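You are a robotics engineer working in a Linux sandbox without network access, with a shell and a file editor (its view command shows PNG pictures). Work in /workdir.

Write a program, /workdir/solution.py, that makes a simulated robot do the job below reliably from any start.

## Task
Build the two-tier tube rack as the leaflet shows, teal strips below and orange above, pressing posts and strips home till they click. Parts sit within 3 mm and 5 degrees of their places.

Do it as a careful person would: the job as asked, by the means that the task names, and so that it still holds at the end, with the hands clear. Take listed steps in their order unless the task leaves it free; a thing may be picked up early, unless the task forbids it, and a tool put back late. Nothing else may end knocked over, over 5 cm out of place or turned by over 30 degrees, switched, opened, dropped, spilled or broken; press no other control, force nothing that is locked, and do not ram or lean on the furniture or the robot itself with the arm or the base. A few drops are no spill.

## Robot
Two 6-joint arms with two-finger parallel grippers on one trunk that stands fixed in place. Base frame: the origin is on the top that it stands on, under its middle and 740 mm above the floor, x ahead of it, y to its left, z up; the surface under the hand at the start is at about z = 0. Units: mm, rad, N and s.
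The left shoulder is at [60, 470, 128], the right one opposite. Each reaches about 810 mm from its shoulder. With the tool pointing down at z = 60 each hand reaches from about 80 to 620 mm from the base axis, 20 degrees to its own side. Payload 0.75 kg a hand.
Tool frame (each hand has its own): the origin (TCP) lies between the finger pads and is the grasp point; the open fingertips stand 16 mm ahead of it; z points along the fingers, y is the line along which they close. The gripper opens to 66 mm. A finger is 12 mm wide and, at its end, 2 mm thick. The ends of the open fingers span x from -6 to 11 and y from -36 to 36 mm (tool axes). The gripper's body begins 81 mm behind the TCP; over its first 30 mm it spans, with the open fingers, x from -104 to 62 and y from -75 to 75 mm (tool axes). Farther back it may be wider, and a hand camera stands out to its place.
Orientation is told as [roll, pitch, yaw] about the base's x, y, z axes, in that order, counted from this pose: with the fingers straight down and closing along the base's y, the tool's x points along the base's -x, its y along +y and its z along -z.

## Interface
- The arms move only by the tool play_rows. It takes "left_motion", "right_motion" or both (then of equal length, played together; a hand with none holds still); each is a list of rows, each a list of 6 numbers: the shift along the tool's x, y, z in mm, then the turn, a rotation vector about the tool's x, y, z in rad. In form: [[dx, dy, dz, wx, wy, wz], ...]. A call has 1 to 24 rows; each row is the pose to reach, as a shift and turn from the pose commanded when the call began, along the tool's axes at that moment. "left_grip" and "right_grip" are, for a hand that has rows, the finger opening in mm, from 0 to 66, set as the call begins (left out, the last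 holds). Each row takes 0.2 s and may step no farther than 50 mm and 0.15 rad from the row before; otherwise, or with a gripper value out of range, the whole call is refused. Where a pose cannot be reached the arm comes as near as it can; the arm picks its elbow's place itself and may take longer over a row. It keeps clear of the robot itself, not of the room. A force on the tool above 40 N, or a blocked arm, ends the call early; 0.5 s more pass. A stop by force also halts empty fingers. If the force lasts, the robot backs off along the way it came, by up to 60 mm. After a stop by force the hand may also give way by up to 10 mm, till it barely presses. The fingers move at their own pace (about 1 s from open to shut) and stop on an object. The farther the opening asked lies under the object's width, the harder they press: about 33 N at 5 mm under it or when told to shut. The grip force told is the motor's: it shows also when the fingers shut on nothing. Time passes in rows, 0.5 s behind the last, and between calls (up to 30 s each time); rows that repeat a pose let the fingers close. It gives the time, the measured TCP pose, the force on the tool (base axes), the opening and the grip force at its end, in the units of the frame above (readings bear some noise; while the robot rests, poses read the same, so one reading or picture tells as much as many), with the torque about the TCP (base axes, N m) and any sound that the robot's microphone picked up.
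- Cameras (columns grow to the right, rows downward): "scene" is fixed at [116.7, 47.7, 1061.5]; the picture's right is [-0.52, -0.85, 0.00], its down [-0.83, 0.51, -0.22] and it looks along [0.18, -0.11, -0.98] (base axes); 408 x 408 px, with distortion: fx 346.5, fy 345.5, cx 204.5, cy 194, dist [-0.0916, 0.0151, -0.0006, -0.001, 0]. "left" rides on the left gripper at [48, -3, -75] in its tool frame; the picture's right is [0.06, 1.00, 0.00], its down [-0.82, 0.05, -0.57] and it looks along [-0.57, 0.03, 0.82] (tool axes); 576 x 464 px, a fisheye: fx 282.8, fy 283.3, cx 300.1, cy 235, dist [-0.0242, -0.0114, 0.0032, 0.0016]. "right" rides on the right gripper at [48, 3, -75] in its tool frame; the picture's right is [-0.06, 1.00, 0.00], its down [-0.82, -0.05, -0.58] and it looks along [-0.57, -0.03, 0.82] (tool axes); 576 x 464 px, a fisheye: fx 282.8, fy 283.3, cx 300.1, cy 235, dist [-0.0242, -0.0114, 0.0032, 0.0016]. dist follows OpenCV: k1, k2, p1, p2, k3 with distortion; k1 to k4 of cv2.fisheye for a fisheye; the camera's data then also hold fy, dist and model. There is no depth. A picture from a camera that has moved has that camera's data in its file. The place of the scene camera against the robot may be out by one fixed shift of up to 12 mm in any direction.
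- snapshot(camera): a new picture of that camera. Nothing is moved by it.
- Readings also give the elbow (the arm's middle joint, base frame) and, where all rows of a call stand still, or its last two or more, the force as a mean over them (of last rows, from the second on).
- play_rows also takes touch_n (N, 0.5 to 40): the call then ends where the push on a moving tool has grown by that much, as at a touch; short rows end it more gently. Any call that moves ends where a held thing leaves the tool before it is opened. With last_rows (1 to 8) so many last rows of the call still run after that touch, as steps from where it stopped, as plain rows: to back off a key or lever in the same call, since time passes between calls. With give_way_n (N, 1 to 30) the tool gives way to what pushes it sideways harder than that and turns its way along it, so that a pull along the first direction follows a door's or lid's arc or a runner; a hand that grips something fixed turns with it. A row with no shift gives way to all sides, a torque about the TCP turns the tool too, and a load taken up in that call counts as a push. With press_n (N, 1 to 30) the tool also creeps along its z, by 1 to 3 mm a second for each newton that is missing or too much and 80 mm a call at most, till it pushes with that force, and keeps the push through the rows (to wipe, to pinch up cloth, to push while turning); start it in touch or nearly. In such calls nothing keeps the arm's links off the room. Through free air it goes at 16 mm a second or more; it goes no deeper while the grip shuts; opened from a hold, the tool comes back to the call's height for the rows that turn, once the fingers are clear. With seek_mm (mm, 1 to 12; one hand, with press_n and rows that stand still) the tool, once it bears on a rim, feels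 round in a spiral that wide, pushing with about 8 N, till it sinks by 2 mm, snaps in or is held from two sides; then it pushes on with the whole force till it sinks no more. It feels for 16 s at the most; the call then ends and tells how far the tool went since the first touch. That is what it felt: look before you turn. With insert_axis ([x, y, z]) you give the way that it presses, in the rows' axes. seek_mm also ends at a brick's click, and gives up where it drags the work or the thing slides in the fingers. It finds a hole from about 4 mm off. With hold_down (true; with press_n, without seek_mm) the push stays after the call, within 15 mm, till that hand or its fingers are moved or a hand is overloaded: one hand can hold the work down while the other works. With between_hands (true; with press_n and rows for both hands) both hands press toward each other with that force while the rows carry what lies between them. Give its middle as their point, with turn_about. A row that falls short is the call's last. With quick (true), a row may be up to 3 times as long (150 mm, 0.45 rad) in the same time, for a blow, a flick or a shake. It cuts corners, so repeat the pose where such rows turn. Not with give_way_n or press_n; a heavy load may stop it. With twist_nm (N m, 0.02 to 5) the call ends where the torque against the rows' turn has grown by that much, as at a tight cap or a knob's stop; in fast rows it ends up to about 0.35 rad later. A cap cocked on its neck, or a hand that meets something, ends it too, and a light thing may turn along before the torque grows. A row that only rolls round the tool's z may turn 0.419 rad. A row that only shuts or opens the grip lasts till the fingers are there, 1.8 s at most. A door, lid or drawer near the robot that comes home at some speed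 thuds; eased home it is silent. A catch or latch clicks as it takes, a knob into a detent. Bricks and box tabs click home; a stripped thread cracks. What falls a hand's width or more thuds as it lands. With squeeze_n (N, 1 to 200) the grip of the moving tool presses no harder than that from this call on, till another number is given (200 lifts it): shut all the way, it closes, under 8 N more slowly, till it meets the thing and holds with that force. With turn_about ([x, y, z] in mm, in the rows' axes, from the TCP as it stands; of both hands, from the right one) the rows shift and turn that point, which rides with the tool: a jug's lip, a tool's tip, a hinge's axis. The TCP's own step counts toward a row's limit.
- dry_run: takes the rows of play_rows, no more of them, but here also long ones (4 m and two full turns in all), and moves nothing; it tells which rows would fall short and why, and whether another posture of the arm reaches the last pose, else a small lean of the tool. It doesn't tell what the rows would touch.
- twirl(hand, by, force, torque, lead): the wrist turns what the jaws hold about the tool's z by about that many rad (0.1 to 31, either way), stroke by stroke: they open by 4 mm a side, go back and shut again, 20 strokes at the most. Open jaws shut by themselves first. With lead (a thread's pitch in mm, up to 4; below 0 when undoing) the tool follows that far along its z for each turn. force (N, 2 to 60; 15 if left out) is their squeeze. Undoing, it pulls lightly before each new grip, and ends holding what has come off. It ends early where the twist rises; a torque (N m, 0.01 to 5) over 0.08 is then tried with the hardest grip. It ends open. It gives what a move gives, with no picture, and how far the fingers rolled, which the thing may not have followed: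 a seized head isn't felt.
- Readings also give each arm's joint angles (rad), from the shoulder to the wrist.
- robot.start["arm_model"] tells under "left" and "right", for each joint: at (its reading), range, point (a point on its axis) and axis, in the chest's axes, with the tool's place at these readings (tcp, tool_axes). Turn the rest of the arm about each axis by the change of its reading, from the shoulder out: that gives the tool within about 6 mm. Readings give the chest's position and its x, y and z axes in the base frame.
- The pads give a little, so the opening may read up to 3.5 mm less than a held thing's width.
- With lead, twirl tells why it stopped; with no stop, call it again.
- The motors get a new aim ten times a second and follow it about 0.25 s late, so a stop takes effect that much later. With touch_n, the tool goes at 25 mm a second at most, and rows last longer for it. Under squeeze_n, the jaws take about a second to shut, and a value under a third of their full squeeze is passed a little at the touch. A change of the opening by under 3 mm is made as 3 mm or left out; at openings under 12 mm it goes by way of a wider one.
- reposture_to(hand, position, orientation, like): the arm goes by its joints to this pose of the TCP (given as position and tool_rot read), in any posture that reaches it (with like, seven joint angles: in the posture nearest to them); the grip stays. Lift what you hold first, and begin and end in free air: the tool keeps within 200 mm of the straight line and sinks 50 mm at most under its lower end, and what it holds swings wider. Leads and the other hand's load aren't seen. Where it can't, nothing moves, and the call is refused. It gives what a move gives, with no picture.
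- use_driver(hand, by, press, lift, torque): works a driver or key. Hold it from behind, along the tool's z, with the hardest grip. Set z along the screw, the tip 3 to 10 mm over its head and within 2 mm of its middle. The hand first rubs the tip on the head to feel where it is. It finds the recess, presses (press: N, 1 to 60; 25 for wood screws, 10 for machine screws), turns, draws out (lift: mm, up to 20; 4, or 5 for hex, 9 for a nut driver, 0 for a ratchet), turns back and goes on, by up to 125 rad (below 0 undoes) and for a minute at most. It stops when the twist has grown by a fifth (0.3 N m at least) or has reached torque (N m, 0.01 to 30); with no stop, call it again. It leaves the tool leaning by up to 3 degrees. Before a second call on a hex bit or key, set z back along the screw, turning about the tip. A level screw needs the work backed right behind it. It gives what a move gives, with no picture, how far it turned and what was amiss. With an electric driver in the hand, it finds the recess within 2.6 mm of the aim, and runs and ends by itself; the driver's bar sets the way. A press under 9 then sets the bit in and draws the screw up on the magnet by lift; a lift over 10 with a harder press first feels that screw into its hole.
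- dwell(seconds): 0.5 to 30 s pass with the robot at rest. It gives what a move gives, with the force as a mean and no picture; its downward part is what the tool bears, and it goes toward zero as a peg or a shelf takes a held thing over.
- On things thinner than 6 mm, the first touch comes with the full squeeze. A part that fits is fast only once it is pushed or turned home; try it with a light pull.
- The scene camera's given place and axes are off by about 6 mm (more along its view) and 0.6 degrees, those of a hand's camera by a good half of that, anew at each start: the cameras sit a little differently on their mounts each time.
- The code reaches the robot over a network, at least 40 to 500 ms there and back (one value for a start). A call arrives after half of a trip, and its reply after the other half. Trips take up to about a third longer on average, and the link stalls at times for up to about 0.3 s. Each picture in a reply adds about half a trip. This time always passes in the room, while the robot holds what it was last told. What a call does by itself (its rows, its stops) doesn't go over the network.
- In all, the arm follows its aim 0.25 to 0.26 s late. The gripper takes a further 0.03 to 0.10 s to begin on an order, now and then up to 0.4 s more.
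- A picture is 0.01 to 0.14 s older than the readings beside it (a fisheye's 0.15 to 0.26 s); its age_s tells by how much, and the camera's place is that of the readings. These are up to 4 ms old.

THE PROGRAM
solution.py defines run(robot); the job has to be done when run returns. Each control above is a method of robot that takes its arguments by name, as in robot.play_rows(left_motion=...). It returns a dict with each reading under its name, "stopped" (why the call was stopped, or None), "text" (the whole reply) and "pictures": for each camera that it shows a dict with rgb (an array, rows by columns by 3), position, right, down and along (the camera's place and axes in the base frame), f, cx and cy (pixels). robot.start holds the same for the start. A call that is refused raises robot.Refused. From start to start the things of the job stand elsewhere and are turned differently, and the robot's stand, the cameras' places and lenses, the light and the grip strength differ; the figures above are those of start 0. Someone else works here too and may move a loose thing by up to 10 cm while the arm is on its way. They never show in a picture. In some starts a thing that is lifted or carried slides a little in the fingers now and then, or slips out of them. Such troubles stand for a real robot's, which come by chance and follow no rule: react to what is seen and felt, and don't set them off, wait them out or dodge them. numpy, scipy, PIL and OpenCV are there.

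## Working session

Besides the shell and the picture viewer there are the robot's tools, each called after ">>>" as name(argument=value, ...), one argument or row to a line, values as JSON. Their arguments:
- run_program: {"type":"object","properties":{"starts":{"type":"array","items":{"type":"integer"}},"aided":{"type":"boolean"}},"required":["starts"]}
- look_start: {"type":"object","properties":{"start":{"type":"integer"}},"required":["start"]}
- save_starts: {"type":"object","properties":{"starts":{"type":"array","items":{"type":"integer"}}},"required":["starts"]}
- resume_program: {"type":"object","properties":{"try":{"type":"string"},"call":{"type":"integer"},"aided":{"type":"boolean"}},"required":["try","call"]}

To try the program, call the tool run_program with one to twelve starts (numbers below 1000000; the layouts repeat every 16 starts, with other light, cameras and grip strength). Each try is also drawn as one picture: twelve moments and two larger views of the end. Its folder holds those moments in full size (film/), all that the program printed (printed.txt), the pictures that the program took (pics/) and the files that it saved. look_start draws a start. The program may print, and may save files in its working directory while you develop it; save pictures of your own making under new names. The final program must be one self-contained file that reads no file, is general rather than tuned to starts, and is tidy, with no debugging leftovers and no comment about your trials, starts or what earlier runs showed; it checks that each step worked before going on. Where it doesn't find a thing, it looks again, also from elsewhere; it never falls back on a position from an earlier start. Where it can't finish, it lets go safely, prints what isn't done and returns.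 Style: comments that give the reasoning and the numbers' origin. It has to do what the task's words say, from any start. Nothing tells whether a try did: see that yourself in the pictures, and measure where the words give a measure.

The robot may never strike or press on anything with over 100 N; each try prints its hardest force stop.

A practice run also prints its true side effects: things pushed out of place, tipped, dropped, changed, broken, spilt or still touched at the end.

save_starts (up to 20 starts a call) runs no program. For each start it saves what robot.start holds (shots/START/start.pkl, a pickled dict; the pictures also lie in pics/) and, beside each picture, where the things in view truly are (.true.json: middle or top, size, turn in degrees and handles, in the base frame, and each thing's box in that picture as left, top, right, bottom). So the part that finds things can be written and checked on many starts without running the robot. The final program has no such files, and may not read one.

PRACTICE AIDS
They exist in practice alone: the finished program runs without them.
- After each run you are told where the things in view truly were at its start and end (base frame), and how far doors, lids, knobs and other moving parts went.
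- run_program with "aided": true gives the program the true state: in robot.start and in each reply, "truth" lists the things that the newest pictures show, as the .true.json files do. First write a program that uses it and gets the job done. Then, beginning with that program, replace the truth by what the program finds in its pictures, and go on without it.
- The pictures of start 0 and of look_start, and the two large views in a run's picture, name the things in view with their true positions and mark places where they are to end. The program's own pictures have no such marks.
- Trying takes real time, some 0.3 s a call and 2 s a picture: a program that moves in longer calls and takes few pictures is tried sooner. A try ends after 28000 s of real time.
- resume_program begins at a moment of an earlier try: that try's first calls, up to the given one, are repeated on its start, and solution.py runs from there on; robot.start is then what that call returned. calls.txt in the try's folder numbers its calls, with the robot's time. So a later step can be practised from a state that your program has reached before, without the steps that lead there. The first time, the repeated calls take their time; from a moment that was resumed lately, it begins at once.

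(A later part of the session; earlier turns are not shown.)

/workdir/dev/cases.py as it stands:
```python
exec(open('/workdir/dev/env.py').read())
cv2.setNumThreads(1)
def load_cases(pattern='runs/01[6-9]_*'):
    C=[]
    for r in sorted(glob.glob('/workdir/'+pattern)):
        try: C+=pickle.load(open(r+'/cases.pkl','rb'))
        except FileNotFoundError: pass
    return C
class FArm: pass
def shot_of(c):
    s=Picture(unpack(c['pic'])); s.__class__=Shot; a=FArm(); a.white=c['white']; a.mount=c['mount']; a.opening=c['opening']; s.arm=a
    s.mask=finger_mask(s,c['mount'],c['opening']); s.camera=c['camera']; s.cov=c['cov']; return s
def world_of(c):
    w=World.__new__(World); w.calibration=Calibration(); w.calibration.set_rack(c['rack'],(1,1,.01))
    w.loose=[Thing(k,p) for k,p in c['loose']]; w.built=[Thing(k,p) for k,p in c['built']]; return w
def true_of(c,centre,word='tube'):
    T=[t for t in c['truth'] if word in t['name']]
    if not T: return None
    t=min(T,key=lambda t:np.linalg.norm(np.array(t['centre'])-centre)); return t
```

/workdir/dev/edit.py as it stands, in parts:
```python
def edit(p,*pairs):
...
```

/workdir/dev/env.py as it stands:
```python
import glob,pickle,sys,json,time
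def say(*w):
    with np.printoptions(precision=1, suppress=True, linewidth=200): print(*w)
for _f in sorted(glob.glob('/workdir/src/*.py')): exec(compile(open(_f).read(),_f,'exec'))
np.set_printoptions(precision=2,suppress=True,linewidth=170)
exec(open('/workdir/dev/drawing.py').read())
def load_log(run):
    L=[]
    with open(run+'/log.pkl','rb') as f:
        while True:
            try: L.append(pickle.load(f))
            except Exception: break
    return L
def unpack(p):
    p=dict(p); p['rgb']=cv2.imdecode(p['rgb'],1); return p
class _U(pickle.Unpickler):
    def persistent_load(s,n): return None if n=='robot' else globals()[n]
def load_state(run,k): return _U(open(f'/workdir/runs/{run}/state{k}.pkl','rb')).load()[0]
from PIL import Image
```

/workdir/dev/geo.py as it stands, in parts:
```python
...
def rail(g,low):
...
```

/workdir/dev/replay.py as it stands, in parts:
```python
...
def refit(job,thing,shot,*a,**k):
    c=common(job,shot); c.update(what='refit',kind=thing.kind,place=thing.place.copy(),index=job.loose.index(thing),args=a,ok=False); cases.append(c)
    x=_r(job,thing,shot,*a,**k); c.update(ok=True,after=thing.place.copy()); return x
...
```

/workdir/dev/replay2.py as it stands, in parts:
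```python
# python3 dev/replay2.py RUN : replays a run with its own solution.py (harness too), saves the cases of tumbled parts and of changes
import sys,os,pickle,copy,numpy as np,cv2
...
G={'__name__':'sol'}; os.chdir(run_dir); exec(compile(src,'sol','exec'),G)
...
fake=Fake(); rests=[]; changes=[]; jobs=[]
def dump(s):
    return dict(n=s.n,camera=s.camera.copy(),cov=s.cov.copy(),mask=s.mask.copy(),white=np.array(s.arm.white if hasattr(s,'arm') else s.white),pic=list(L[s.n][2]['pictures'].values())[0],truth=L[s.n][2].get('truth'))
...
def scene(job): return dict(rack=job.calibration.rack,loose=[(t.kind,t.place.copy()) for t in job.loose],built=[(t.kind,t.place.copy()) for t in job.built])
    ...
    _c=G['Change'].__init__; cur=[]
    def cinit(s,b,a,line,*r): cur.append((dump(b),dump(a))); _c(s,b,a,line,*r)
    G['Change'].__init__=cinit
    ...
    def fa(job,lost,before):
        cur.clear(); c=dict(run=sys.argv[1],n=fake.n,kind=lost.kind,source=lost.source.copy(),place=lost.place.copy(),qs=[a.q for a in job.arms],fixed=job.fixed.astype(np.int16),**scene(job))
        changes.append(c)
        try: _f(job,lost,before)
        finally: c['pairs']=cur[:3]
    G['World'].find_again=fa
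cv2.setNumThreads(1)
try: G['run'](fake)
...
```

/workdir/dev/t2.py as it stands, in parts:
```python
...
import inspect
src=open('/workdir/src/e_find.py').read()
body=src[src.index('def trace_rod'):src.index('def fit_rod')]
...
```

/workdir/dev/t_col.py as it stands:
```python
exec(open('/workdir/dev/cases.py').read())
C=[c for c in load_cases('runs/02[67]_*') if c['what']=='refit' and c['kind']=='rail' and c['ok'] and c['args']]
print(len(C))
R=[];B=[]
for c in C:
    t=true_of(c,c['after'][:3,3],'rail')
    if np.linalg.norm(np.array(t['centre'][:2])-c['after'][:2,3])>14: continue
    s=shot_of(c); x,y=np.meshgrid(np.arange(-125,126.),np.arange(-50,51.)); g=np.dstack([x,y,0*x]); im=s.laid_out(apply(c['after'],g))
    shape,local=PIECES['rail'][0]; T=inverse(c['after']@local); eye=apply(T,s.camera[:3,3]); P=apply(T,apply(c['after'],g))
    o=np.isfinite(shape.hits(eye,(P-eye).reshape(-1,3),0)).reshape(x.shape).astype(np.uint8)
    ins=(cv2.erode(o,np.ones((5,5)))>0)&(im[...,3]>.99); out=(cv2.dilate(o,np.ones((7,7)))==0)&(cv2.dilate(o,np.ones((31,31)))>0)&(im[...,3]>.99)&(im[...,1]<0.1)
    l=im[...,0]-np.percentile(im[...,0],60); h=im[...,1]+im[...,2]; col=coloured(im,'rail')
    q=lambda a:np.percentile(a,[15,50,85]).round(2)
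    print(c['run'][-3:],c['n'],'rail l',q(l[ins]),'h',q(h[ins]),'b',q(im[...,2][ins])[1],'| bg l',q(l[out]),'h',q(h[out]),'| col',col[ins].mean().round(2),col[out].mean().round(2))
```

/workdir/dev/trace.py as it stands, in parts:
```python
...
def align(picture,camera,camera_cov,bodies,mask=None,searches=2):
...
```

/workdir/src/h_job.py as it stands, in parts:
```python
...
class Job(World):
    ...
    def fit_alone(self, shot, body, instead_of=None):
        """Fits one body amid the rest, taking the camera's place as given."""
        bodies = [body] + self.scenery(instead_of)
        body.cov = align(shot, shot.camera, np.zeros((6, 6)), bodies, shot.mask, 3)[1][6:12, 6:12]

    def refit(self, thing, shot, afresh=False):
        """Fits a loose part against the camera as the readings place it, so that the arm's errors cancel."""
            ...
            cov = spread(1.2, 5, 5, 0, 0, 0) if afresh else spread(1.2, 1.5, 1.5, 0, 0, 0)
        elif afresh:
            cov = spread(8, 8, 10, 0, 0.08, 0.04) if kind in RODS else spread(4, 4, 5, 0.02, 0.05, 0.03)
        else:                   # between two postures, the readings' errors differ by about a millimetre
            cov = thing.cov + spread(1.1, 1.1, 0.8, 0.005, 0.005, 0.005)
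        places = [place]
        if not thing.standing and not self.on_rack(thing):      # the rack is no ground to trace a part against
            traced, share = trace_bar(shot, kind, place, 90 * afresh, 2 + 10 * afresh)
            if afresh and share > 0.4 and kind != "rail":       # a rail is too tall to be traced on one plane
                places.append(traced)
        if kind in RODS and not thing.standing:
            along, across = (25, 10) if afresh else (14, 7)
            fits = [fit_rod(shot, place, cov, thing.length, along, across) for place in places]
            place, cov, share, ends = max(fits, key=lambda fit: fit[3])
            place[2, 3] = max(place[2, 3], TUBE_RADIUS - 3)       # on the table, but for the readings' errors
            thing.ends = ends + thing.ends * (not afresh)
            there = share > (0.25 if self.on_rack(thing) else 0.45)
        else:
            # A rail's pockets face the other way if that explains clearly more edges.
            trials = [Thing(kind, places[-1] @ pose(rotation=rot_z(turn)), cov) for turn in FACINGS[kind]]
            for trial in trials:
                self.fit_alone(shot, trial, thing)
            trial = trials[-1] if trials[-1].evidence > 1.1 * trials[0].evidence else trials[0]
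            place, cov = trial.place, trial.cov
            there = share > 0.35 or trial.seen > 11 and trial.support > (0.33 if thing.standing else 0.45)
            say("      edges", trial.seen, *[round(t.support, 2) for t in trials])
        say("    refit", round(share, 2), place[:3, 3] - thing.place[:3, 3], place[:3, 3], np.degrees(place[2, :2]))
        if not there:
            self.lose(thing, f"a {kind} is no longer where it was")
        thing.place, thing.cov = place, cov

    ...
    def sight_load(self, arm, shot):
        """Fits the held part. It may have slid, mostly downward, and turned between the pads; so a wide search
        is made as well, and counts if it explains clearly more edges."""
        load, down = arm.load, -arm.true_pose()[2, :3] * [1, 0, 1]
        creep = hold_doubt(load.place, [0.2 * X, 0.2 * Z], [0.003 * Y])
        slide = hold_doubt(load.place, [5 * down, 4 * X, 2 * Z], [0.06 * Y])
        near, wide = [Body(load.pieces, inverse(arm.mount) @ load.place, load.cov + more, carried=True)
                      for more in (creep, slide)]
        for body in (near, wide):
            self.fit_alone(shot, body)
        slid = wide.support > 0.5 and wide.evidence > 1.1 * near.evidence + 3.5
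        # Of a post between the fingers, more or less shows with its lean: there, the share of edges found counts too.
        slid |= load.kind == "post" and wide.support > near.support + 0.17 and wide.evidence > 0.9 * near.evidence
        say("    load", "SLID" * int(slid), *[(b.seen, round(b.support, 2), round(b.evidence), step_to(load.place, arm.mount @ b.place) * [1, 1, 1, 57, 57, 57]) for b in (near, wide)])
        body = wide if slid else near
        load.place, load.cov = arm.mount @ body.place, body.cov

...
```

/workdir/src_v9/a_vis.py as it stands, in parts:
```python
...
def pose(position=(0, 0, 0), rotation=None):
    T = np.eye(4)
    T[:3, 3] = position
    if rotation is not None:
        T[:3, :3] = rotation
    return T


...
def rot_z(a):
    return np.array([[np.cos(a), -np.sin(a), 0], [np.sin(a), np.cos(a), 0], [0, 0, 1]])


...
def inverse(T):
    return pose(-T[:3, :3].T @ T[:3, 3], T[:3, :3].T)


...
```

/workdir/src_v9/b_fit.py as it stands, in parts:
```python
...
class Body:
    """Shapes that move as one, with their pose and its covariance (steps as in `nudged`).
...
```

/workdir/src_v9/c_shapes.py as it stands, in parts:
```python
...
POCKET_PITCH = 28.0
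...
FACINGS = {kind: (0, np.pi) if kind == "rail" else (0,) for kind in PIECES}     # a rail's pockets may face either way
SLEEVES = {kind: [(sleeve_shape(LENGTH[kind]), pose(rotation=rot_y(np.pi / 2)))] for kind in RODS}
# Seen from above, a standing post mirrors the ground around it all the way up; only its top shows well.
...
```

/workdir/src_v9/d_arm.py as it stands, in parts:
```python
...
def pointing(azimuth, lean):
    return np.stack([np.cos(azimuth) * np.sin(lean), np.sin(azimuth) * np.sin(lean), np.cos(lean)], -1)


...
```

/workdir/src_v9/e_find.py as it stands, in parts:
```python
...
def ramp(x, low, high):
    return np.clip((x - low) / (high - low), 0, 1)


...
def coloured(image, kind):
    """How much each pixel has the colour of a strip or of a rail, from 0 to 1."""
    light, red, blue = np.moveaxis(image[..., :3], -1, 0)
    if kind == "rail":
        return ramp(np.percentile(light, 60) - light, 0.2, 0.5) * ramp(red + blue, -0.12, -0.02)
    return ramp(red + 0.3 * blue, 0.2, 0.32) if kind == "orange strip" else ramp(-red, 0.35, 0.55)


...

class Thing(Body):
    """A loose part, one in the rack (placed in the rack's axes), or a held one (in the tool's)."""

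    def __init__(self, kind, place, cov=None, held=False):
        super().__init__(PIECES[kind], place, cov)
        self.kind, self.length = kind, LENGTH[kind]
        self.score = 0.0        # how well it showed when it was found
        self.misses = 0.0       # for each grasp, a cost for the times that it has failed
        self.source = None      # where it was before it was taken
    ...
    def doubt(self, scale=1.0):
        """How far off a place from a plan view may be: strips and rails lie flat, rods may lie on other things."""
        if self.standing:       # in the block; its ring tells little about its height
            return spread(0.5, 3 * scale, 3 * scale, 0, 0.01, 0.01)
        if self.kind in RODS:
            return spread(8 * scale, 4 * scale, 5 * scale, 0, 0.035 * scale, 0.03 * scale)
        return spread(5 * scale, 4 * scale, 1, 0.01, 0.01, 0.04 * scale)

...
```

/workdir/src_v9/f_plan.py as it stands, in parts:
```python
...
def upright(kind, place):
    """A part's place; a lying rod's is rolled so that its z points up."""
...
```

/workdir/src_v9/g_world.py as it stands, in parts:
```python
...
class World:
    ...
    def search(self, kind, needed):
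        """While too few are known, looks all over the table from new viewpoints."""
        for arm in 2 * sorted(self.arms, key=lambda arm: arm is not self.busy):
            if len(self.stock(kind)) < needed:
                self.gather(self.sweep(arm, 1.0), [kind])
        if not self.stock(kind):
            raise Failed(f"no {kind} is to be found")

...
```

```bash
cd /workdir && sed -i "s/s.cov=c\['cov'\]; return s/s.cov=c['cov']; s.white=c['white']; return s/" dev/cases.py && python3 dev/t_col.py | awk 'NR%2==0'
```

```text
t54 585 rail l [-1.49 -0.5  -0.34] h [0.01 0.04 0.07] b 0.08 | bg l [-0.28 -0.04  0.05] h [-0.11 -0.09 -0.07] | col 0.8 0.01
t60 501 rail l [-1.53 -0.57 -0.4 ] h [0.01 0.04 0.08] b 0.09 | bg l [-0.27 -0.11  0.03] h [-0.11 -0.09 -0.06] | col 0.86 0.02
t68 519 rail l [-1.93 -0.59 -0.13] h [0.03 0.07 0.09] b 0.11 | bg l [-0.27 -0.09  0.13] h [-0.07 -0.05 -0.03] | col 0.65 0.04
t73 501 rail l [-1.57 -0.65 -0.33] h [0.02 0.03 0.05] b -0.02 | bg l [-0.81 -0.05  0.16] h [-0.11 -0.09 -0.08] | col 0.81 0.06
t87 489 rail l [-2.04 -0.72 -0.42] h [-0.01  0.03  0.05] b 0.05 | bg l [-0.59 -0.04  0.05] h [-0.13 -0.1  -0.09] | col 0.87 0.02
t87 582 rail l [-1.94 -0.7  -0.18] h [0.   0.04 0.06] b 0.06 | bg l [-0.37 -0.08  0.11] h [-0.1  -0.08 -0.06] | col 0.65 0.04
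t88 641 rail l [-1.59 -0.54 -0.36] h [0.02 0.04 0.06] b 0.06 | bg l [-0.39 -0.09  0.03] h [-0.1  -0.09 -0.08] | col 0.8 0.04
t89 484 rail l [-1.25 -0.45 -0.36] h [0.01 0.04 0.06] b 0.07 | bg l [-0.28 -0.04  0.07] h [-0.12 -0.1  -0.09] | col 0.75 0.02
t90 508 rail l [-1.56 -0.67  0.01] h [0.   0.04 0.06] b 0.06 | bg l [-0.4  -0.08  0.19] h [-0.11 -0.08 -0.06] | col 0.63 0.05
101 514 rail l [-1.51 -0.39 -0.23] h [0.01 0.04 0.07] b 0.06 | bg l [-0.27 -0.08  0.18] h [-0.12 -0.1  -0.08] | col 0.6 0.01
102 458 rail l [-1.64 -0.62 -0.33] h [-0.01  0.03  0.06] b 0.06 | bg l [-0.52 -0.02  0.12] h [-0.13 -0.1  -0.08] | col 0.8 0.03
103 485 rail l [-1.98 -0.66 -0.29] h [-0.01  0.02  0.06] b 0.01 | bg l [-0.56 -0.03  0.08] h [-0.12 -0.09 -0.08] | col 0.74 0.05
t91 470 rail l [-1.25 -0.57 -0.29] h [0.   0.02 0.04] b 0.05 | bg l [-0.41 -0.06  0.1 ] h [-0.13 -0.11 -0.09] | col 0.81 0.01
t92 462 rail l [-1.45 -0.6  -0.39] h [-0.    0.04  0.07] b 0.06 | bg l [-0.23 -0.11  0.05] h [-0.12 -0.1  -0.08] | col 0.82 0.01
t93 287 rail l [-2.02 -0.62 -0.29] h [0.01 0.03 0.06] b 0.01 | bg l [-0.63 -0.05  0.07] h [-0.11 -0.08 -0.06] | col 0.77 0.05
t93 492 rail l [-1.17 -0.73 -0.49] h [0.02 0.05 0.08] b 0.05 | bg l [-0.84 -0.02  0.15] h [-0.12 -0.09 -0.06] | col 0.92 0.05
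t94 598 rail l [-1.81 -0.36 -0.1 ] h [-0.    0.02  0.05] b 0.04 | bg l [-0.28 -0.04  0.12] h [-0.1  -0.09 -0.07] | col 0.52 0.02
t95 527 rail l [-1.06 -0.66 -0.44] h [-0.01  0.02  0.04] b 0.04 | bg l [-0.62 -0.08  0.1 ] h [-0.14 -0.12 -0.1 ] | col 0.92 0.01
t96 625 rail l [-1.6  -0.61 -0.41] h [0.01 0.03 0.06] b 0.06 | bg l [-0.46 -0.08  0.18] h [-0.12 -0.1  -0.08] | col 0.88 0.04
t97 606 rail l [-1.36 -0.64 -0.42] h [-0.01  0.04  0.09] b 0.09 | bg l [-0.29 -0.11  0.07] h [-0.13 -0.1  -0.07] | col 0.84 0.02
t98 484 rail l [-1.5  -0.47 -0.32] h [-0.    0.02  0.05] b 0.06 | bg l [-0.48 -0.03  0.1 ] h [-0.13 -0.11 -0.08] | col 0.76 0.02
t99 695 rail l [-1.46 -0.34 -0.2 ] h [0.02 0.04 0.06] b 0.06 | bg l [-0.33 -0.09  0.14] h [-0.11 -0.09 -0.07] | col 0.56 0.05
```

```bash
cd /workdir && ls runs/*/cases2.pkl | wc -l; python3 - <<'EOF'
s=open('dev/replay2.py').read()
s=s.replace("def cinit(s,b,a,line,*r): cur.append((dump(b),dump(a))); _c(s,b,a,line,*r)","def cinit(s,b,a,*r): cur.append((dump(b),dump(a))); _c(s,b,a,*r)").replace("source=lost.source.copy(),","source=copy.copy(lost.source),")
s=s.replace("cv2.setNumThreads(1)","""lists=[]; _l=G['World'].list_things
def lt(job,shots,kinds):
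    if len(kinds)==1: lists.append(dict(run=sys.argv[1],n=fake.n,kinds=kinds,shots=[dump(s) for s in shots],fixed=job.fixed.astype(np.int16),**scene(job)))
    return _l(job,shots,kinds)
G['World'].list_things=lt
cv2.setNumThreads(1)""")
s+="pickle.dump(lists,open(run_dir+'/lists.pkl','wb'))\n"
open('dev/replay2.py','w').write(s)
EOF
for r in 027_start94 027_start96 027_start99 027_start102 027_start95 026_start88 026_start87; do echo $r; done | xargs -P2 -n1 python3 dev/replay2.py 2>&1 | grep -v "rack is b" | cut -c1-100; python3 dev/t_rest.py | grep " r " | cut -c1-170
```

```text
15
027_start96 2 1 956 957
027_start99 2 2 1019 1020
Not done: a rail could not be put in (a rail is no longer where it was). Not built in: 5 x tube, 2 x
027_start94 36 18 931 932
027_start102 2 1 1656 1657
027_start95 4 2 906 907
026_start88 2 1 928 929
026_start87 6 3 934 935
2 022 68 1887 r 3 [55 53 74 77 66 68] | 3 [16 19 39 53 37 34] [45 52 81 80 59 62] [(90, [0.0, 21.0])]
3 022 68 1896 r 3 [ 77  76 101 105  85  88] | 3 [17 20 49 59 39 36] [ 45  53 105  99  65  65] [(90, [0.0, 21.0])]
4 022 68 1904 r 3 [ 82  79 107 108  94  94] | 3 [17 20 49 59 38 31] [ 40  51 105  99  67  64] [(90, [0.0, 21.0])]
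5 022 68 1918 r 3 [ 83  81 104 111  95  95] | 3 [23 20 46 65 38 31] [ 52  53 105 111  75  75] [(90, [0.0, 21.0])]
6 022 68 1936 r 3 [ 78  80 102 103  92  91] | 3 [16 20 46 58 43 34] [ 38  51 103  95  77  71] [(90, [0.0, 21.0])]
7 022 68 1945 r 3 [ 75  75 103 104  86  90] | 3 [13 17 46 59 40 33] [ 33  43 103  98  71  70] [(90, [0.0, 21.0])]
8 022 68 1955 r 3 [101  97 123 127 111 112] | 3 [23 22 49 66 41 31] [ 54  58 115 116  85  78] [(90, [0.0, 21.0])]
9 022 68 1967 r 3 [ 84  78 111 114  92  95] | 3 [17 20 50 61 36 33] [ 46  49 108 106  62  68] [(90, [0.0, 21.0])]
10 022 68 1983 r 3 [ 80  81 104 105  97  92] | 3 [18 21 41 52 42 30] [45 51 88 87 68 55] [(90, [0.0, 21.0])]
11 022 68 1992 r 2 [ 71  67 100  99  82  86] | 3 [18 19 50 57 42 37] [ 40  49 104  97  72  73] [(90, [0.0, 21.0])]
12 022 68 2011 r 3 [70 67 96 97 81 84] | 3 [18 20 48 55 41 38] [44 48 97 88 68 72] [(90, [0.0, 21.0])]
13 022 68 2027 r 3 [ 92  93 118 120 105 104] | 3 [21 22 49 66 38 32] [ 50  59 112 116  78  69] [(90, [0.0, 21.0])]
14 022 68 2037 r 3 [ 85  79 109 114  93  98] | 3 [20 18 51 74 40 37] [ 50  49 102 108  74  79] [(90, [0.0, 21.0])]
15 022 68 2046 r 2 [66 63 97 92 74 79] | 3 [15 20 50 59 39 39] [ 41  48 118  97  66  74] [(90, [0.0, 21.0])]
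16 022 68 2056 r 2 [58 53 89 85 67 73] | 3 [17 17 48 61 42 37] [ 36  41 117 101  64  72] [(90, [0.0, 21.0])]
17 022 68 2084 r 3 [49 46 61 65 58 56] | 3 [17 17 32 48 36 25] [39 42 60 75 63 52] [(90, [0.0, 21.0])]
18 022 68 2093 r 3 [49 48 73 79 58 60] | 3 [16 17 50 65 40 33] [ 41  40 122 130  69  66] [(90, [0.0, 21.0])]
19 022 68 2102 r 3 [28 26 42 44 33 41] | 3 [17 16 32 39 32 29] [36 38 68 62 48 59] [(90, [0.0, 21.0])]
20 022 68 2129 r 3 [71 68 85 89 85 84] | 4 [19 18 34 40 47 36] [50 48 75 68 79 78] [(90, [0.0, 21.0])]
21 022 68 2137 r 1 [ 94 103  75  68  70  72] | 1 [49 60 32 27 34 28] [116 146  65  41  53  52] [(0, [0.0, 34.0])]
22 022 68 2152 r 0 [94 82 72 72 70 74] | 0 [53 41 26 33 29 29] [121  95  55  56  48  61] [(0, [0.0, 34.0])]
23 023 56 413 r 2 [63 67 87 65 58 61] | 2 [32 34 58 46 37 32] [ 67  76 128  78  55  58] [(90, [0.0, 21.0])]
24 023 56 439 r 0 [24 19 10  9 11 16] | 0 [35 20 19 23 29 35] [81 46 38 36 47 75] [(0, [0.0, 34.0])]
25 023 68 276 r 0 [96 81 66 67 65 69] | 0 [63 45 25 27 29 38] [145  98  48  45  42  74] [(0, [0.0, 34.0])]
26 023 68 281 r 0 [97 83 66 66 62 72] | 0 [65 46 28 31 33 38] [152 110  54  49  45  75] [(0, [0.0, 34.0])]
27 023 68 302 r 1 [75 78 57 55 54 66] | 0 [69 51 23 29 29 41] [162 114  44  40  40  81] [(0, [0.0, 34.0])]
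28 023 68 322 r 0 [88 68 56 57 56 61] | 0 [60 37 23 28 31 38] [141  89  45  42  42  68] [(0, [0.0, 34.0])]
29 023 73 253 r 5 [123 108 115 118 127 149] | 5 [47 30 40 47 61 68] [101  77  92  86 108 162] [(90, [0.0, 21.0])]
30 023 73 267 r 1 [124 139  98  94  94 100] | 1 [62 75 35 33 40 44] [149 190  76  67  64  92] [(0, [0.0, 34.0])]
31 023 73 293 r 4 [ 92  90 102 102 116 108] | 4 [15 16 30 35 56 33] [39 41 66 56 95 73] [(90, [0.0, 21.0])]
32 023 73 304 r 0 [140 120  97  96  93 106] | 0 [66 49 28 31 26 38] [174 122  61  53  45  82] [(0, [0.0, 34.0])]
39 024 82 664 r 1 [-28 -25 -32 -34 -32 -34] | 0 [16 12 14 15 12 13] [36 28 29 23 20 25] [(114, [14.0, 83.0])]
40 024 82 727 r 0 [-35 -35 -40 -44 -43 -40] | 2 [10 11 12  9 10 10] [24 23 22 16 13 21] []
41 024 82 742 r 1 [-104 -103 -109 -112 -112 -111] | 4 [6 7 8 8 9 7] [19 19 20 17 19 18] []
42 024 82 824 r 0 [-49 -51 -59 -62 -59 -55] | 0 [16 14 14 14 16 16] [38 34 26 23 29 36] []
43 024 82 838 r 1 [ 0  3  0 -3 -5 -6] | 3 [18 20 19 22 21 17] [45 48 48 44 39 41] []
44 024 82 852 r 0 [-39 -40 -54 -56 -57 -53] | 1 [16 22 15 13 13 18] [38 59 38 26 21 35] []
45 024 82 871 r 0 [24 19 17 18 21 19] | 4 [24 23 24 25 29 24] [53 47 46 40 47 47] [(0, [118.0, 152.0])]
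46 024 82 885 r 1 [-44 -43 -46 -50 -46 -47] | 3 [20 17 19 23 23 21] [42 37 46 48 47 49] []
47 024 82 943 r 1 [-50 -47 -63 -62 -63 -58] | 0 [18 15 16 17 14 17] [38 41 36 31 22 35] []
48 024 82 994 r 0 [-63 -64 -75 -79 -75 -73] | 5 [14 11 11 11  8 14] [28 25 22 16 16 27] []
49 024 82 1004 r 5 [5 4 3 3 3 9] | 3 [17 18 19 24 22 23] [35 39 39 37 33 47] []
50 024 82 1015 r 1 [-50 -49 -57 -60 -58 -57] | 5 [13 13 12 13 13 16] [33 32 31 28 30 42] []
51 024 82 1031 r 5 [13  9  8 11 13 16] | 5 [15 16 20 20 19 22] [31 30 31 25 27 36] []
52 024 82 1094 r 2 [-30 -32 -27 -32 -38 -31] | 5 [13 10 16 17 13 18] [30 25 37 30 25 41] []
53 024 82 1114 r 0 [-54 -57 -71 -70 -73 -67] | 1 [14 18 16 14 13 14] [33 41 38 29 18 30] []
54 024 82 1128 r 1 [-12 -11 -18 -18 -18 -17] | 2 [14 17 19 16 16 15] [33 43 40 32 34 39] []
55 024 82 1151 r 0 [-62 -64 -72 -71 -76 -68] | 1 [ 9 11  8  8  8 10] [24 26 18 14 18 20] []
56 024 82 1161 r 0 [-46 -48 -58 -55 -59 -55] | 4 [13 13 15 15 16 13] [31 32 32 26 23 26] []
83 025 85 697 r 1 [29 41 21 18 21 25] | 1 [40 51 24 30 29 35] [ 85 106  45  38  36  50] [(0, [0.0, 34.0])]
84 025 85 732 r 3 [34 29 34 43 33 37] | 3 [19 21 45 51 41 34] [42 47 86 80 59 61] [(90, [0.0, 21.0])]
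85 025 85 799 r 1 [ -88  -87  -95  -98 -100  -98] | 2 [ 7  8 12 11  9  7] [13 16 21 14 10 13] []
86 025 85 818 r 1 [-32 -29 -46 -43 -38 -45] | 4 [13 14 17 10 24 15] [38 46 50 26 46 39] []
94 026 87 552 r 5 [ 74  66  73  71  80 101] | 5 [32 26 31 36 48 64] [ 66  57  58  57  71 130] [(90, [0.0, 21.0])]
95 026 87 573 r 1 [ 86 106  73  67  64  66] | 1 [45 70 37 41 30 33] [107 161  64  59  49  64] [(0, [0.0, 34.0])]
97 026 88 632 r 0 [108  97  73  67  66  69] | 0 [77 63 39 41 42 35] [173 140  81  55  58  62] [(0, [0.0, 34.0])]
98 027 02 1352 r 0 [97 80 58 60 59 73] | 0 [64 43 22 25 32 44] [139  91  43  38  48  86] [(0, [0.0, 34.0])]
99 027 94 644 r 0 [17 14 -4 -7 -6 -2] | 0 [28 20 25 25 24 19] [64 50 46 35 36 39] [(0, [0.0, 34.0])]
100 027 94 676 r 1 [-86 -83 -93 -97 -95 -96] | 0 [14  8 10 10  9  6] [37 21 18 12 12 12] []
101 027 94 693 r 5 [18 16 13 15 15 18] | 5 [12 13 15 15 17 18] [32 30 34 24 28 37] []
102 027 94 707 r 1 [-15 -14 -21 -22 -22 -18] | 1 [15 21 15 13 12 14] [34 49 29 25 16 27] [(0, [118.0, 152.0])]
103 027 94 725 r 1 [-30 -27 -32 -37 -33 -32] | 1 [12 12  9 11 11 12] [29 29 23 20 20 26] []
104 027 94 740 r 0 [ -5  -5 -12 -13 -13 -11] | 1 [23 25 18 23 25 21] [53 56 41 39 38 37] [(0, [118.0, 152.0])]
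105 027 94 758 r 0 [-12 -12 -20 -23 -24 -20] | 1 [30 30 23 22 28 25] [67 73 53 46 46 54] [(0, [118.0, 152.0])]
106 027 94 771 r 5 [21 20 19 18 19 21] | 2 [12 14 15 13 12 14] [26 30 29 21 26 33] []
107 027 94 785 r 1 [-17 -16 -20 -25 -28 -21] | 1 [18 25 21 21 24 22] [42 51 52 42 34 37] [(0, [118.0, 152.0])]
108 027 94 807 r 1 [ 4  6  0 -1 -5 -3] | 1 [20 29 22 25 15 16] [46 68 48 42 20 29] [(0, [118.0, 152.0])]
109 027 94 825 r 1 [-20 -15 -27 -27 -25 -22] | 4 [15 18 19 18 22 21] [38 49 49 48 44 51] []
110 027 94 838 r 0 [15 13 13 14 13 14] | 3 [16 17 17 18 16 15] [41 40 37 35 27 32] []
111 027 94 852 r 1 [-21 -18 -24 -27 -26 -24] | 1 [11 16  9 14 11 13] [26 31 20 24 15 22] [(0, [118.0, 152.0])]
112 027 94 865 r 0 [-12 -13 -20 -21 -21 -19] | 3 [ 9  9 10 11  8 10] [25 22 24 18 16 21] []
113 027 94 879 r 0 [-11 -12 -17 -19 -19 -14] | 5 [17 16 14 13 14 19] [41 38 32 24 22 36] [(0, [118.0, 152.0])]
114 027 94 897 r 0 [-21 -23 -30 -28 -33 -27] | 0 [20 16 17 18 17 19] [36 29 30 28 19 31] []
115 027 94 914 r 0 [-26 -26 -32 -33 -35 -33] | 3 [12 14 16 19 14 14] [31 30 33 29 24 32] []
116 027 94 928 r 0 [ -6  -7 -12 -13 -16 -14] | 4 [17 19 21 19 23 21] [41 44 46 38 36 41] [(0, [118.0, 152.0])]
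119 027 96 617 r 0 [97 87 67 68 70 74] | 0 [60 46 22 32 37 36] [124  98  42  43  49  58] [(0, [0.0, 34.0])]
120 027 99 687 r 0 [70 57 23 21 20 27] | 1 [50 64 35 31 31 29] [106 138  69  48  45  54] [(0, [0.0, 34.0])]
```

```bash
cd /workdir && cat > dev/t_move.py <<'EOF'
# t_move.py KIND PATTERN N : refit with the prior moved at random
exec(open('/workdir/dev/cases.py').read())
say=lambda *a:None
kind,pat,N=sys.argv[1],sys.argv[2],int(sys.argv[3])
C=[c for c in load_cases('runs/'+pat) if c['what']=='refit' and kind in c['kind'] and c['ok'] and c['args'] and c['args'][0]]
rng=np.random.default_rng(0); res=[]; t0=time.time()
def go(c,s,place):
    w=world_of(c); w.__class__=Job; t=w.loose[c['index']]; t.place=place; t.cov=t.doubt()
    try: w.refit(t,s,True)
    except Setback: return None
    return t
sup=[]
for c in C[:int(sys.argv[4]) if len(sys.argv)>4 else None]:
    s=shot_of(c); true=c['after']
    if 'strip' not in kind:
        t=true_of(c,true[:3,3],kind)
        if t is None or np.linalg.norm(np.array(t['centre'][:2])-true[:2,3])>14: continue
    for k in range(N+1):
        d=rng.uniform(15,100)*pointing(rng.uniform(0,7),np.pi/2)*(k>0)*[1,rng.choice([1,0.25]),1]
        P=c['place'] if k==0 else upright(c['kind'],true)@pose(d,rot_z(rng.normal()*0.04))
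        r=go(c,s,P)
        if r is None: e=-1
        else: e=np.linalg.norm(r.place[:2,3]-true[:2,3])+100*(kind=='rail' and r.place[:3,0]@true[:3,0]<0)
        res.append((k>0,e))
        if k==0: sup.append(getattr(r,'support',0))
        if e>4 or k==0 and e<0: print(c['run'][-3:],c['n'],k,d.round(),round(e,1),None if r is None else (inverse(true)@r.place)[:3,3].round(),None if r is None else round(r.support,2))
res=np.array(res)
for m in (0,1):
    e=res[res[:,0]==m,1]; print('moved' if m else 'still','right',((e>=0)&(e<=4)).sum(),'lost',(e<0).sum(),'wrong',(e>4).sum())
print(np.percentile(sup,[0,5,25,50]),time.time()-t0)
EOF
python3 dev/t_move.py rail '02[67]_*' 5 | tail -3 & python3 dev/t_move.py strip '02[67]_*' 3 | tail -14; wait;  python3 dev/t_move.py tube '02[67]_*' 3 80 | tail -14
```

```text
t90 216 1 [59. 27.  0.] 63.9 [57. 28. -3.] 0
t91 248 1 [46. 22.  0.] 51.5 [45. 24. -0.] 0
t93 728 1 [-31. -21.   0.] 39.0 [-32. -22.  -1.] 0
still right 86 lost 0 wrong 0
moved right 177 lost 78 wrong 3
[0. 0. 0. 0.] 9.625231742858887
still right 44 lost 0 wrong 0
moved right 10 lost 95 wrong 115
[0. 0. 0. 0.] 16.093432664871216
t89 531 2 [ 51. -17.   0.] 49.3 [49. -1. -1.] 0
t89 597 3 [-72. -16.   0.] 71.6 [-72.  -0.   3.] 0
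t89 634 1 [21. 15.  0.] 5.6 [ 5.  1. -2.] 0
t89 634 2 [35. 19.  0.] 35.4 [ 35.   5. -12.] 0
t90 156 1 [-25.  -6.   0.] 11.7 [-12.   1.  -1.] 0
t90 609 2 [14. -2.  0.] 5.2 [ 5.  1. -2.] 0
t90 639 1 [20.  6.  0.] 7.5 [ 7.  1. -1.] 0
t90 639 3 [20.  3.  0.] 7.6 [ 8.  1. -1.] 0
t90 670 1 [-85.  19.   0.] 89.4 [-85.  29.   7.] 0
t90 670 2 [19. 19.  0.] 32.0 [ 2. 32. -0.] 0
t90 670 3 [-24. -13.   0.] 17.5 [-15.  -8.  31.] 0
still right 80 lost 0 wrong 0
moved right 95 lost 69 wrong 76
[0. 0. 0. 0.] 4.630234003067017
```

```bash
cd /workdir && cat > /tmp/e3.py <<'EOF'
exec(open('/workdir/dev/edit.py').read())
edit('c_shapes.py',
('''SLEEVES = {kind''','''# A rail's pockets repeat, so much of it fits as well when it is turned round or shifted by a pocket or two.
LOOKALIKES = [pose((n * POCKET_PITCH, 0, 0), rot_z(turn)) for n in range(-2, 3) for turn in FACINGS["rail"]]
SLEEVES = {kind'''))
edit('e_find.py',
('''        return ramp(np.percentile(light, 60) - light, 0.2, 0.5) * ramp(red + blue, -0.12, -0.02)
''','''        return ramp(np.percentile(light, 60) - light, -0.05, 0.3) * ramp(red + blue, -0.08, 0)
'''),
('''class Thing(Body):''','''def best_lookalike(fitted, places):
    """The best fit of a rail from these places, or from one that looks alike and explains clearly more edges."""
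    best = max(map(fitted, places), key=lambda rail: rail.evidence)
    for _ in range(3):
        rival = max((fitted(best.place @ move) for move in LOOKALIKES), key=lambda rail: rail.evidence)
        if rival.evidence <= 1.1 * best.evidence:
            break
        best = rival
    return best


class Thing(Body):'''))
edit('h_job.py',
('''            if afresh and share > 0.4 and kind != "rail":       # a rail is too tall to be traced on one plane
''','''            if afresh and share > 0.4:
'''),
(('''            # A rail's pockets face the other way if that''','''        say("    refit"'''),'''            def fitted(start):
                return self.fit_alone(shot, Thing(kind, start, cov), thing)

            fit = best_lookalike(fitted, places) if kind == "rail" else fitted(places[-1])
            place, cov = fit.place, fit.cov
            there = share > 0.35 or fit.seen > 11 and fit.support > (0.33 if thing.standing else 0.45)
            say("      edges", fit.seen, round(fit.support, 2))
            thing.support, thing.evidence, thing.share = fit.support, fit.evidence, share   #dev
'''),
('''        body.cov = align(shot, shot.camera, np.zeros((6, 6)), bodies, shot.mask, 3)[1][6:12, 6:12]
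''','''        body.cov = align(shot, shot.camera, np.zeros((6, 6)), bodies, shot.mask, 3)[1][6:12, 6:12]
        return body
'''),
('''        near, wide = [Body(load.pieces, inverse(arm.mount) @ load.place, load.cov + more, carried=True)
                      for more in (creep, slide)]
        for body in (near, wide):
            self.fit_alone(shot, body)
''','''        near, wide = [self.fit_alone(shot, Body(load.pieces, inverse(arm.mount) @ load.place, cov, carried=True))
                      for cov in (load.cov + creep, load.cov + slide)]
'''))
EOF
python3 /tmp/e3.py; python3 dev/t_move.py rail '026_*' 5 | tail -32 > /tmp/a & python3 dev/t_move.py rail '027_*' 5 | tail -45; wait; cat /tmp/a
```

```text
101 585 5 [88. 23.  0.] 100.1 [ 0. -0.  0.] 0.61
102 458 1 [-40.   4.   0.] 13.4 [13.  0.  3.] 0.35
t93 492 5 [  5. -22.   0.] 25.1 [ 15. -20.   2.] 0.39
t94 561 5 [43.  7.  0.] 100.7 [-0.  1.  0.] 0.5
t95 527 3 [17. 94.  0.] 93.9 [-44.  83.  -7.] 0.5
t96 516 3 [45. 82.  0.] 226.5 [99. 79. -8.] 0.15
t96 625 2 [15. 16.  0.] 113.0 [13. -0.  5.] 0.27
t97 539 3 [ 48. -18.   0.] 25.6 [-13. -22.  12.] 0.14
t99 695 0 [-0.  0.  0.] 100.4 [ 0. -0.  0.] 0.67
t99 695 1 [-52. -13.   0.] 100.1 [ 0. -0. -0.] 0.66
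t99 695 4 [-32.  -9.   0.] 100.3 [ 0. -0.  0.] 0.67
t99 695 5 [73. 12.  0.] 100.2 [ 0. -0.  0.] 0.67
still right 25 lost 0 wrong 1
moved right 76 lost 43 wrong 11
[0.48 0.57 0.63 0.66] 86.61337327957153
t88 641 4 [-79. -21.   0.] 54.4 [-54.   0.   1.] 0.46
t89 445 5 [43.  7.  0.] 14.4 [-14.   1.   2.] 0.42
t90 304 3 [-27.   3.   0.] 13.6 [14.  0.  5.] 0.5
t90 545 1 [-29. -16.   0.] 28.0 [28.  1. -0.] 0.56
t90 545 2 [-23.  -7.   0.] 27.2 [-27.   1.  -2.] 0.59
still right 18 lost 0 wrong 0
moved right 55 lost 30 wrong 5
[0.56 0.58 0.64 0.7 ] 63.13250803947449
```

```bash
cd /workdir && cat > /tmp/e4.py <<'EOF'
exec(open('/workdir/dev/edit.py').read())
edit('c_shapes.py',
(('''# A rail's pockets repeat''','''SLEEVES = {kind'''),'''# A rail's pockets and ribs repeat, so much of it fits as well when it is turned round or shifted by some of them.
LOOKALIKES = [pose((n * POCKET_PITCH / 2, 0, 0), rot_z(turn)) for n in range(-4, 5) for turn in FACINGS["rail"]]
'''))
edit('e_find.py',
(('''def best_lookalike(''','''class Thing(Body):'''),'''def best_lookalike(fitted, places):
    """A rail fitted from the first of these places; or from another or a look-alike, if that explains far more edges."""
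    fits = [fitted(place) for place in places]
    for _ in range(3):
        best = max(fits, key=lambda rail: rail.evidence)
        fits += [fitted(best.place @ move) for move in LOOKALIKES]
        if max(rail.evidence for rail in fits) < 1.03 * best.evidence:
            break
    return max(fits, key=lambda rail: rail.evidence * (1.1 if rail is fits[0] else 1))


'''))
EOF
python3 /tmp/e4.py; python3 dev/t_move.py rail '026_*' 5 | tail -32 > /tmp/a & python3 dev/t_move.py rail '027_*' 5 | tail -45; wait; cat /tmp/a
python3 - <<'EOF'
import glob,re,numpy as np
far=[];close=[]
for f in glob.glob('/workdir/runs/02[2-7]_*/debug.txt'):
    E=[]
    for l in open(f):
        m=re.search(r'edges (\d+) ([\d.]+) ([\d.]+)$',l)
        if m: E.append(max(float(m[2]),float(m[3])))
        if 'closed' in l and len(E)>=2: far.append((E[-2],f[14:25])); close.append((E[-1],f[14:25]))
        if 'closed' in l or 'SETBACK' in l: E=[]
print(len(far),sorted(far)[:12]); print(sorted(close)[:12])
EOF
```

```text
101 585 5 [88. 23.  0.] 100.1 [ 0. -0.  0.] 0.62
t93 492 5 [  5. -22.   0.] 26.0 [-16. -20.  -1.] 0.38
t94 561 5 [43.  7.  0.] 100.7 [-0.  1.  0.] 0.5
t95 527 3 [17. 94.  0.] 103.4 [-61.  84.  -9.] 0.54
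t96 516 3 [45. 82.  0.] 159.1 [141.  74. -12.] 0.21
t97 539 3 [ 48. -18.   0.] 33.8 [-26. -22.  13.] 0.15
t99 695 0 [-0.  0.  0.] 100.4 [ 0. -0.  0.] 0.67
t99 695 1 [-52. -13.   0.] 100.1 [ 0. -0. -0.] 0.66
t99 695 4 [-32.  -9.   0.] 100.4 [ 0. -0.  0.] 0.67
t99 695 5 [73. 12.  0.] 100.2 [ 0. -0.  0.] 0.67
still right 25 lost 0 wrong 1
moved right 79 lost 42 wrong 9
[0.48 0.57 0.64 0.67] 167.204745054245
t90 545 1 [-29. -16.   0.] 100.7 [-0.  1.  0.] 0.58
t90 545 2 [-23.  -7.   0.] 27.2 [-27.   1.  -2.] 0.59
still right 18 lost 0 wrong 0
moved right 58 lost 30 wrong 2
[0.56 0.58 0.64 0.7 ] 118.11489152908325
70 [(0.35, '023_start56'), (0.39, '027_start10'), (0.42, '027_start10'), (0.47, '023_start56'), (0.48, '027_start94'), (0.5, '027_start10'), (0.53, '023_start51'), (0.54, '023_start68'), (0.56, '023_start51'), (0.56, '026_start90'), (0.56, '027_start10'), (0.58, '024_start83')]
[(0.47, '027_start10'), (0.48, '023_start56'), (0.48, '027_start10'), (0.5, '027_start10'), (0.51, '027_start10'), (0.57, '027_start99'), (0.6, '023_start68'), (0.61, '023_start68'), (0.61, '023_start68'), (0.62, '023_start51'), (0.62, '025_start85'), (0.62, '026_start68')]
```

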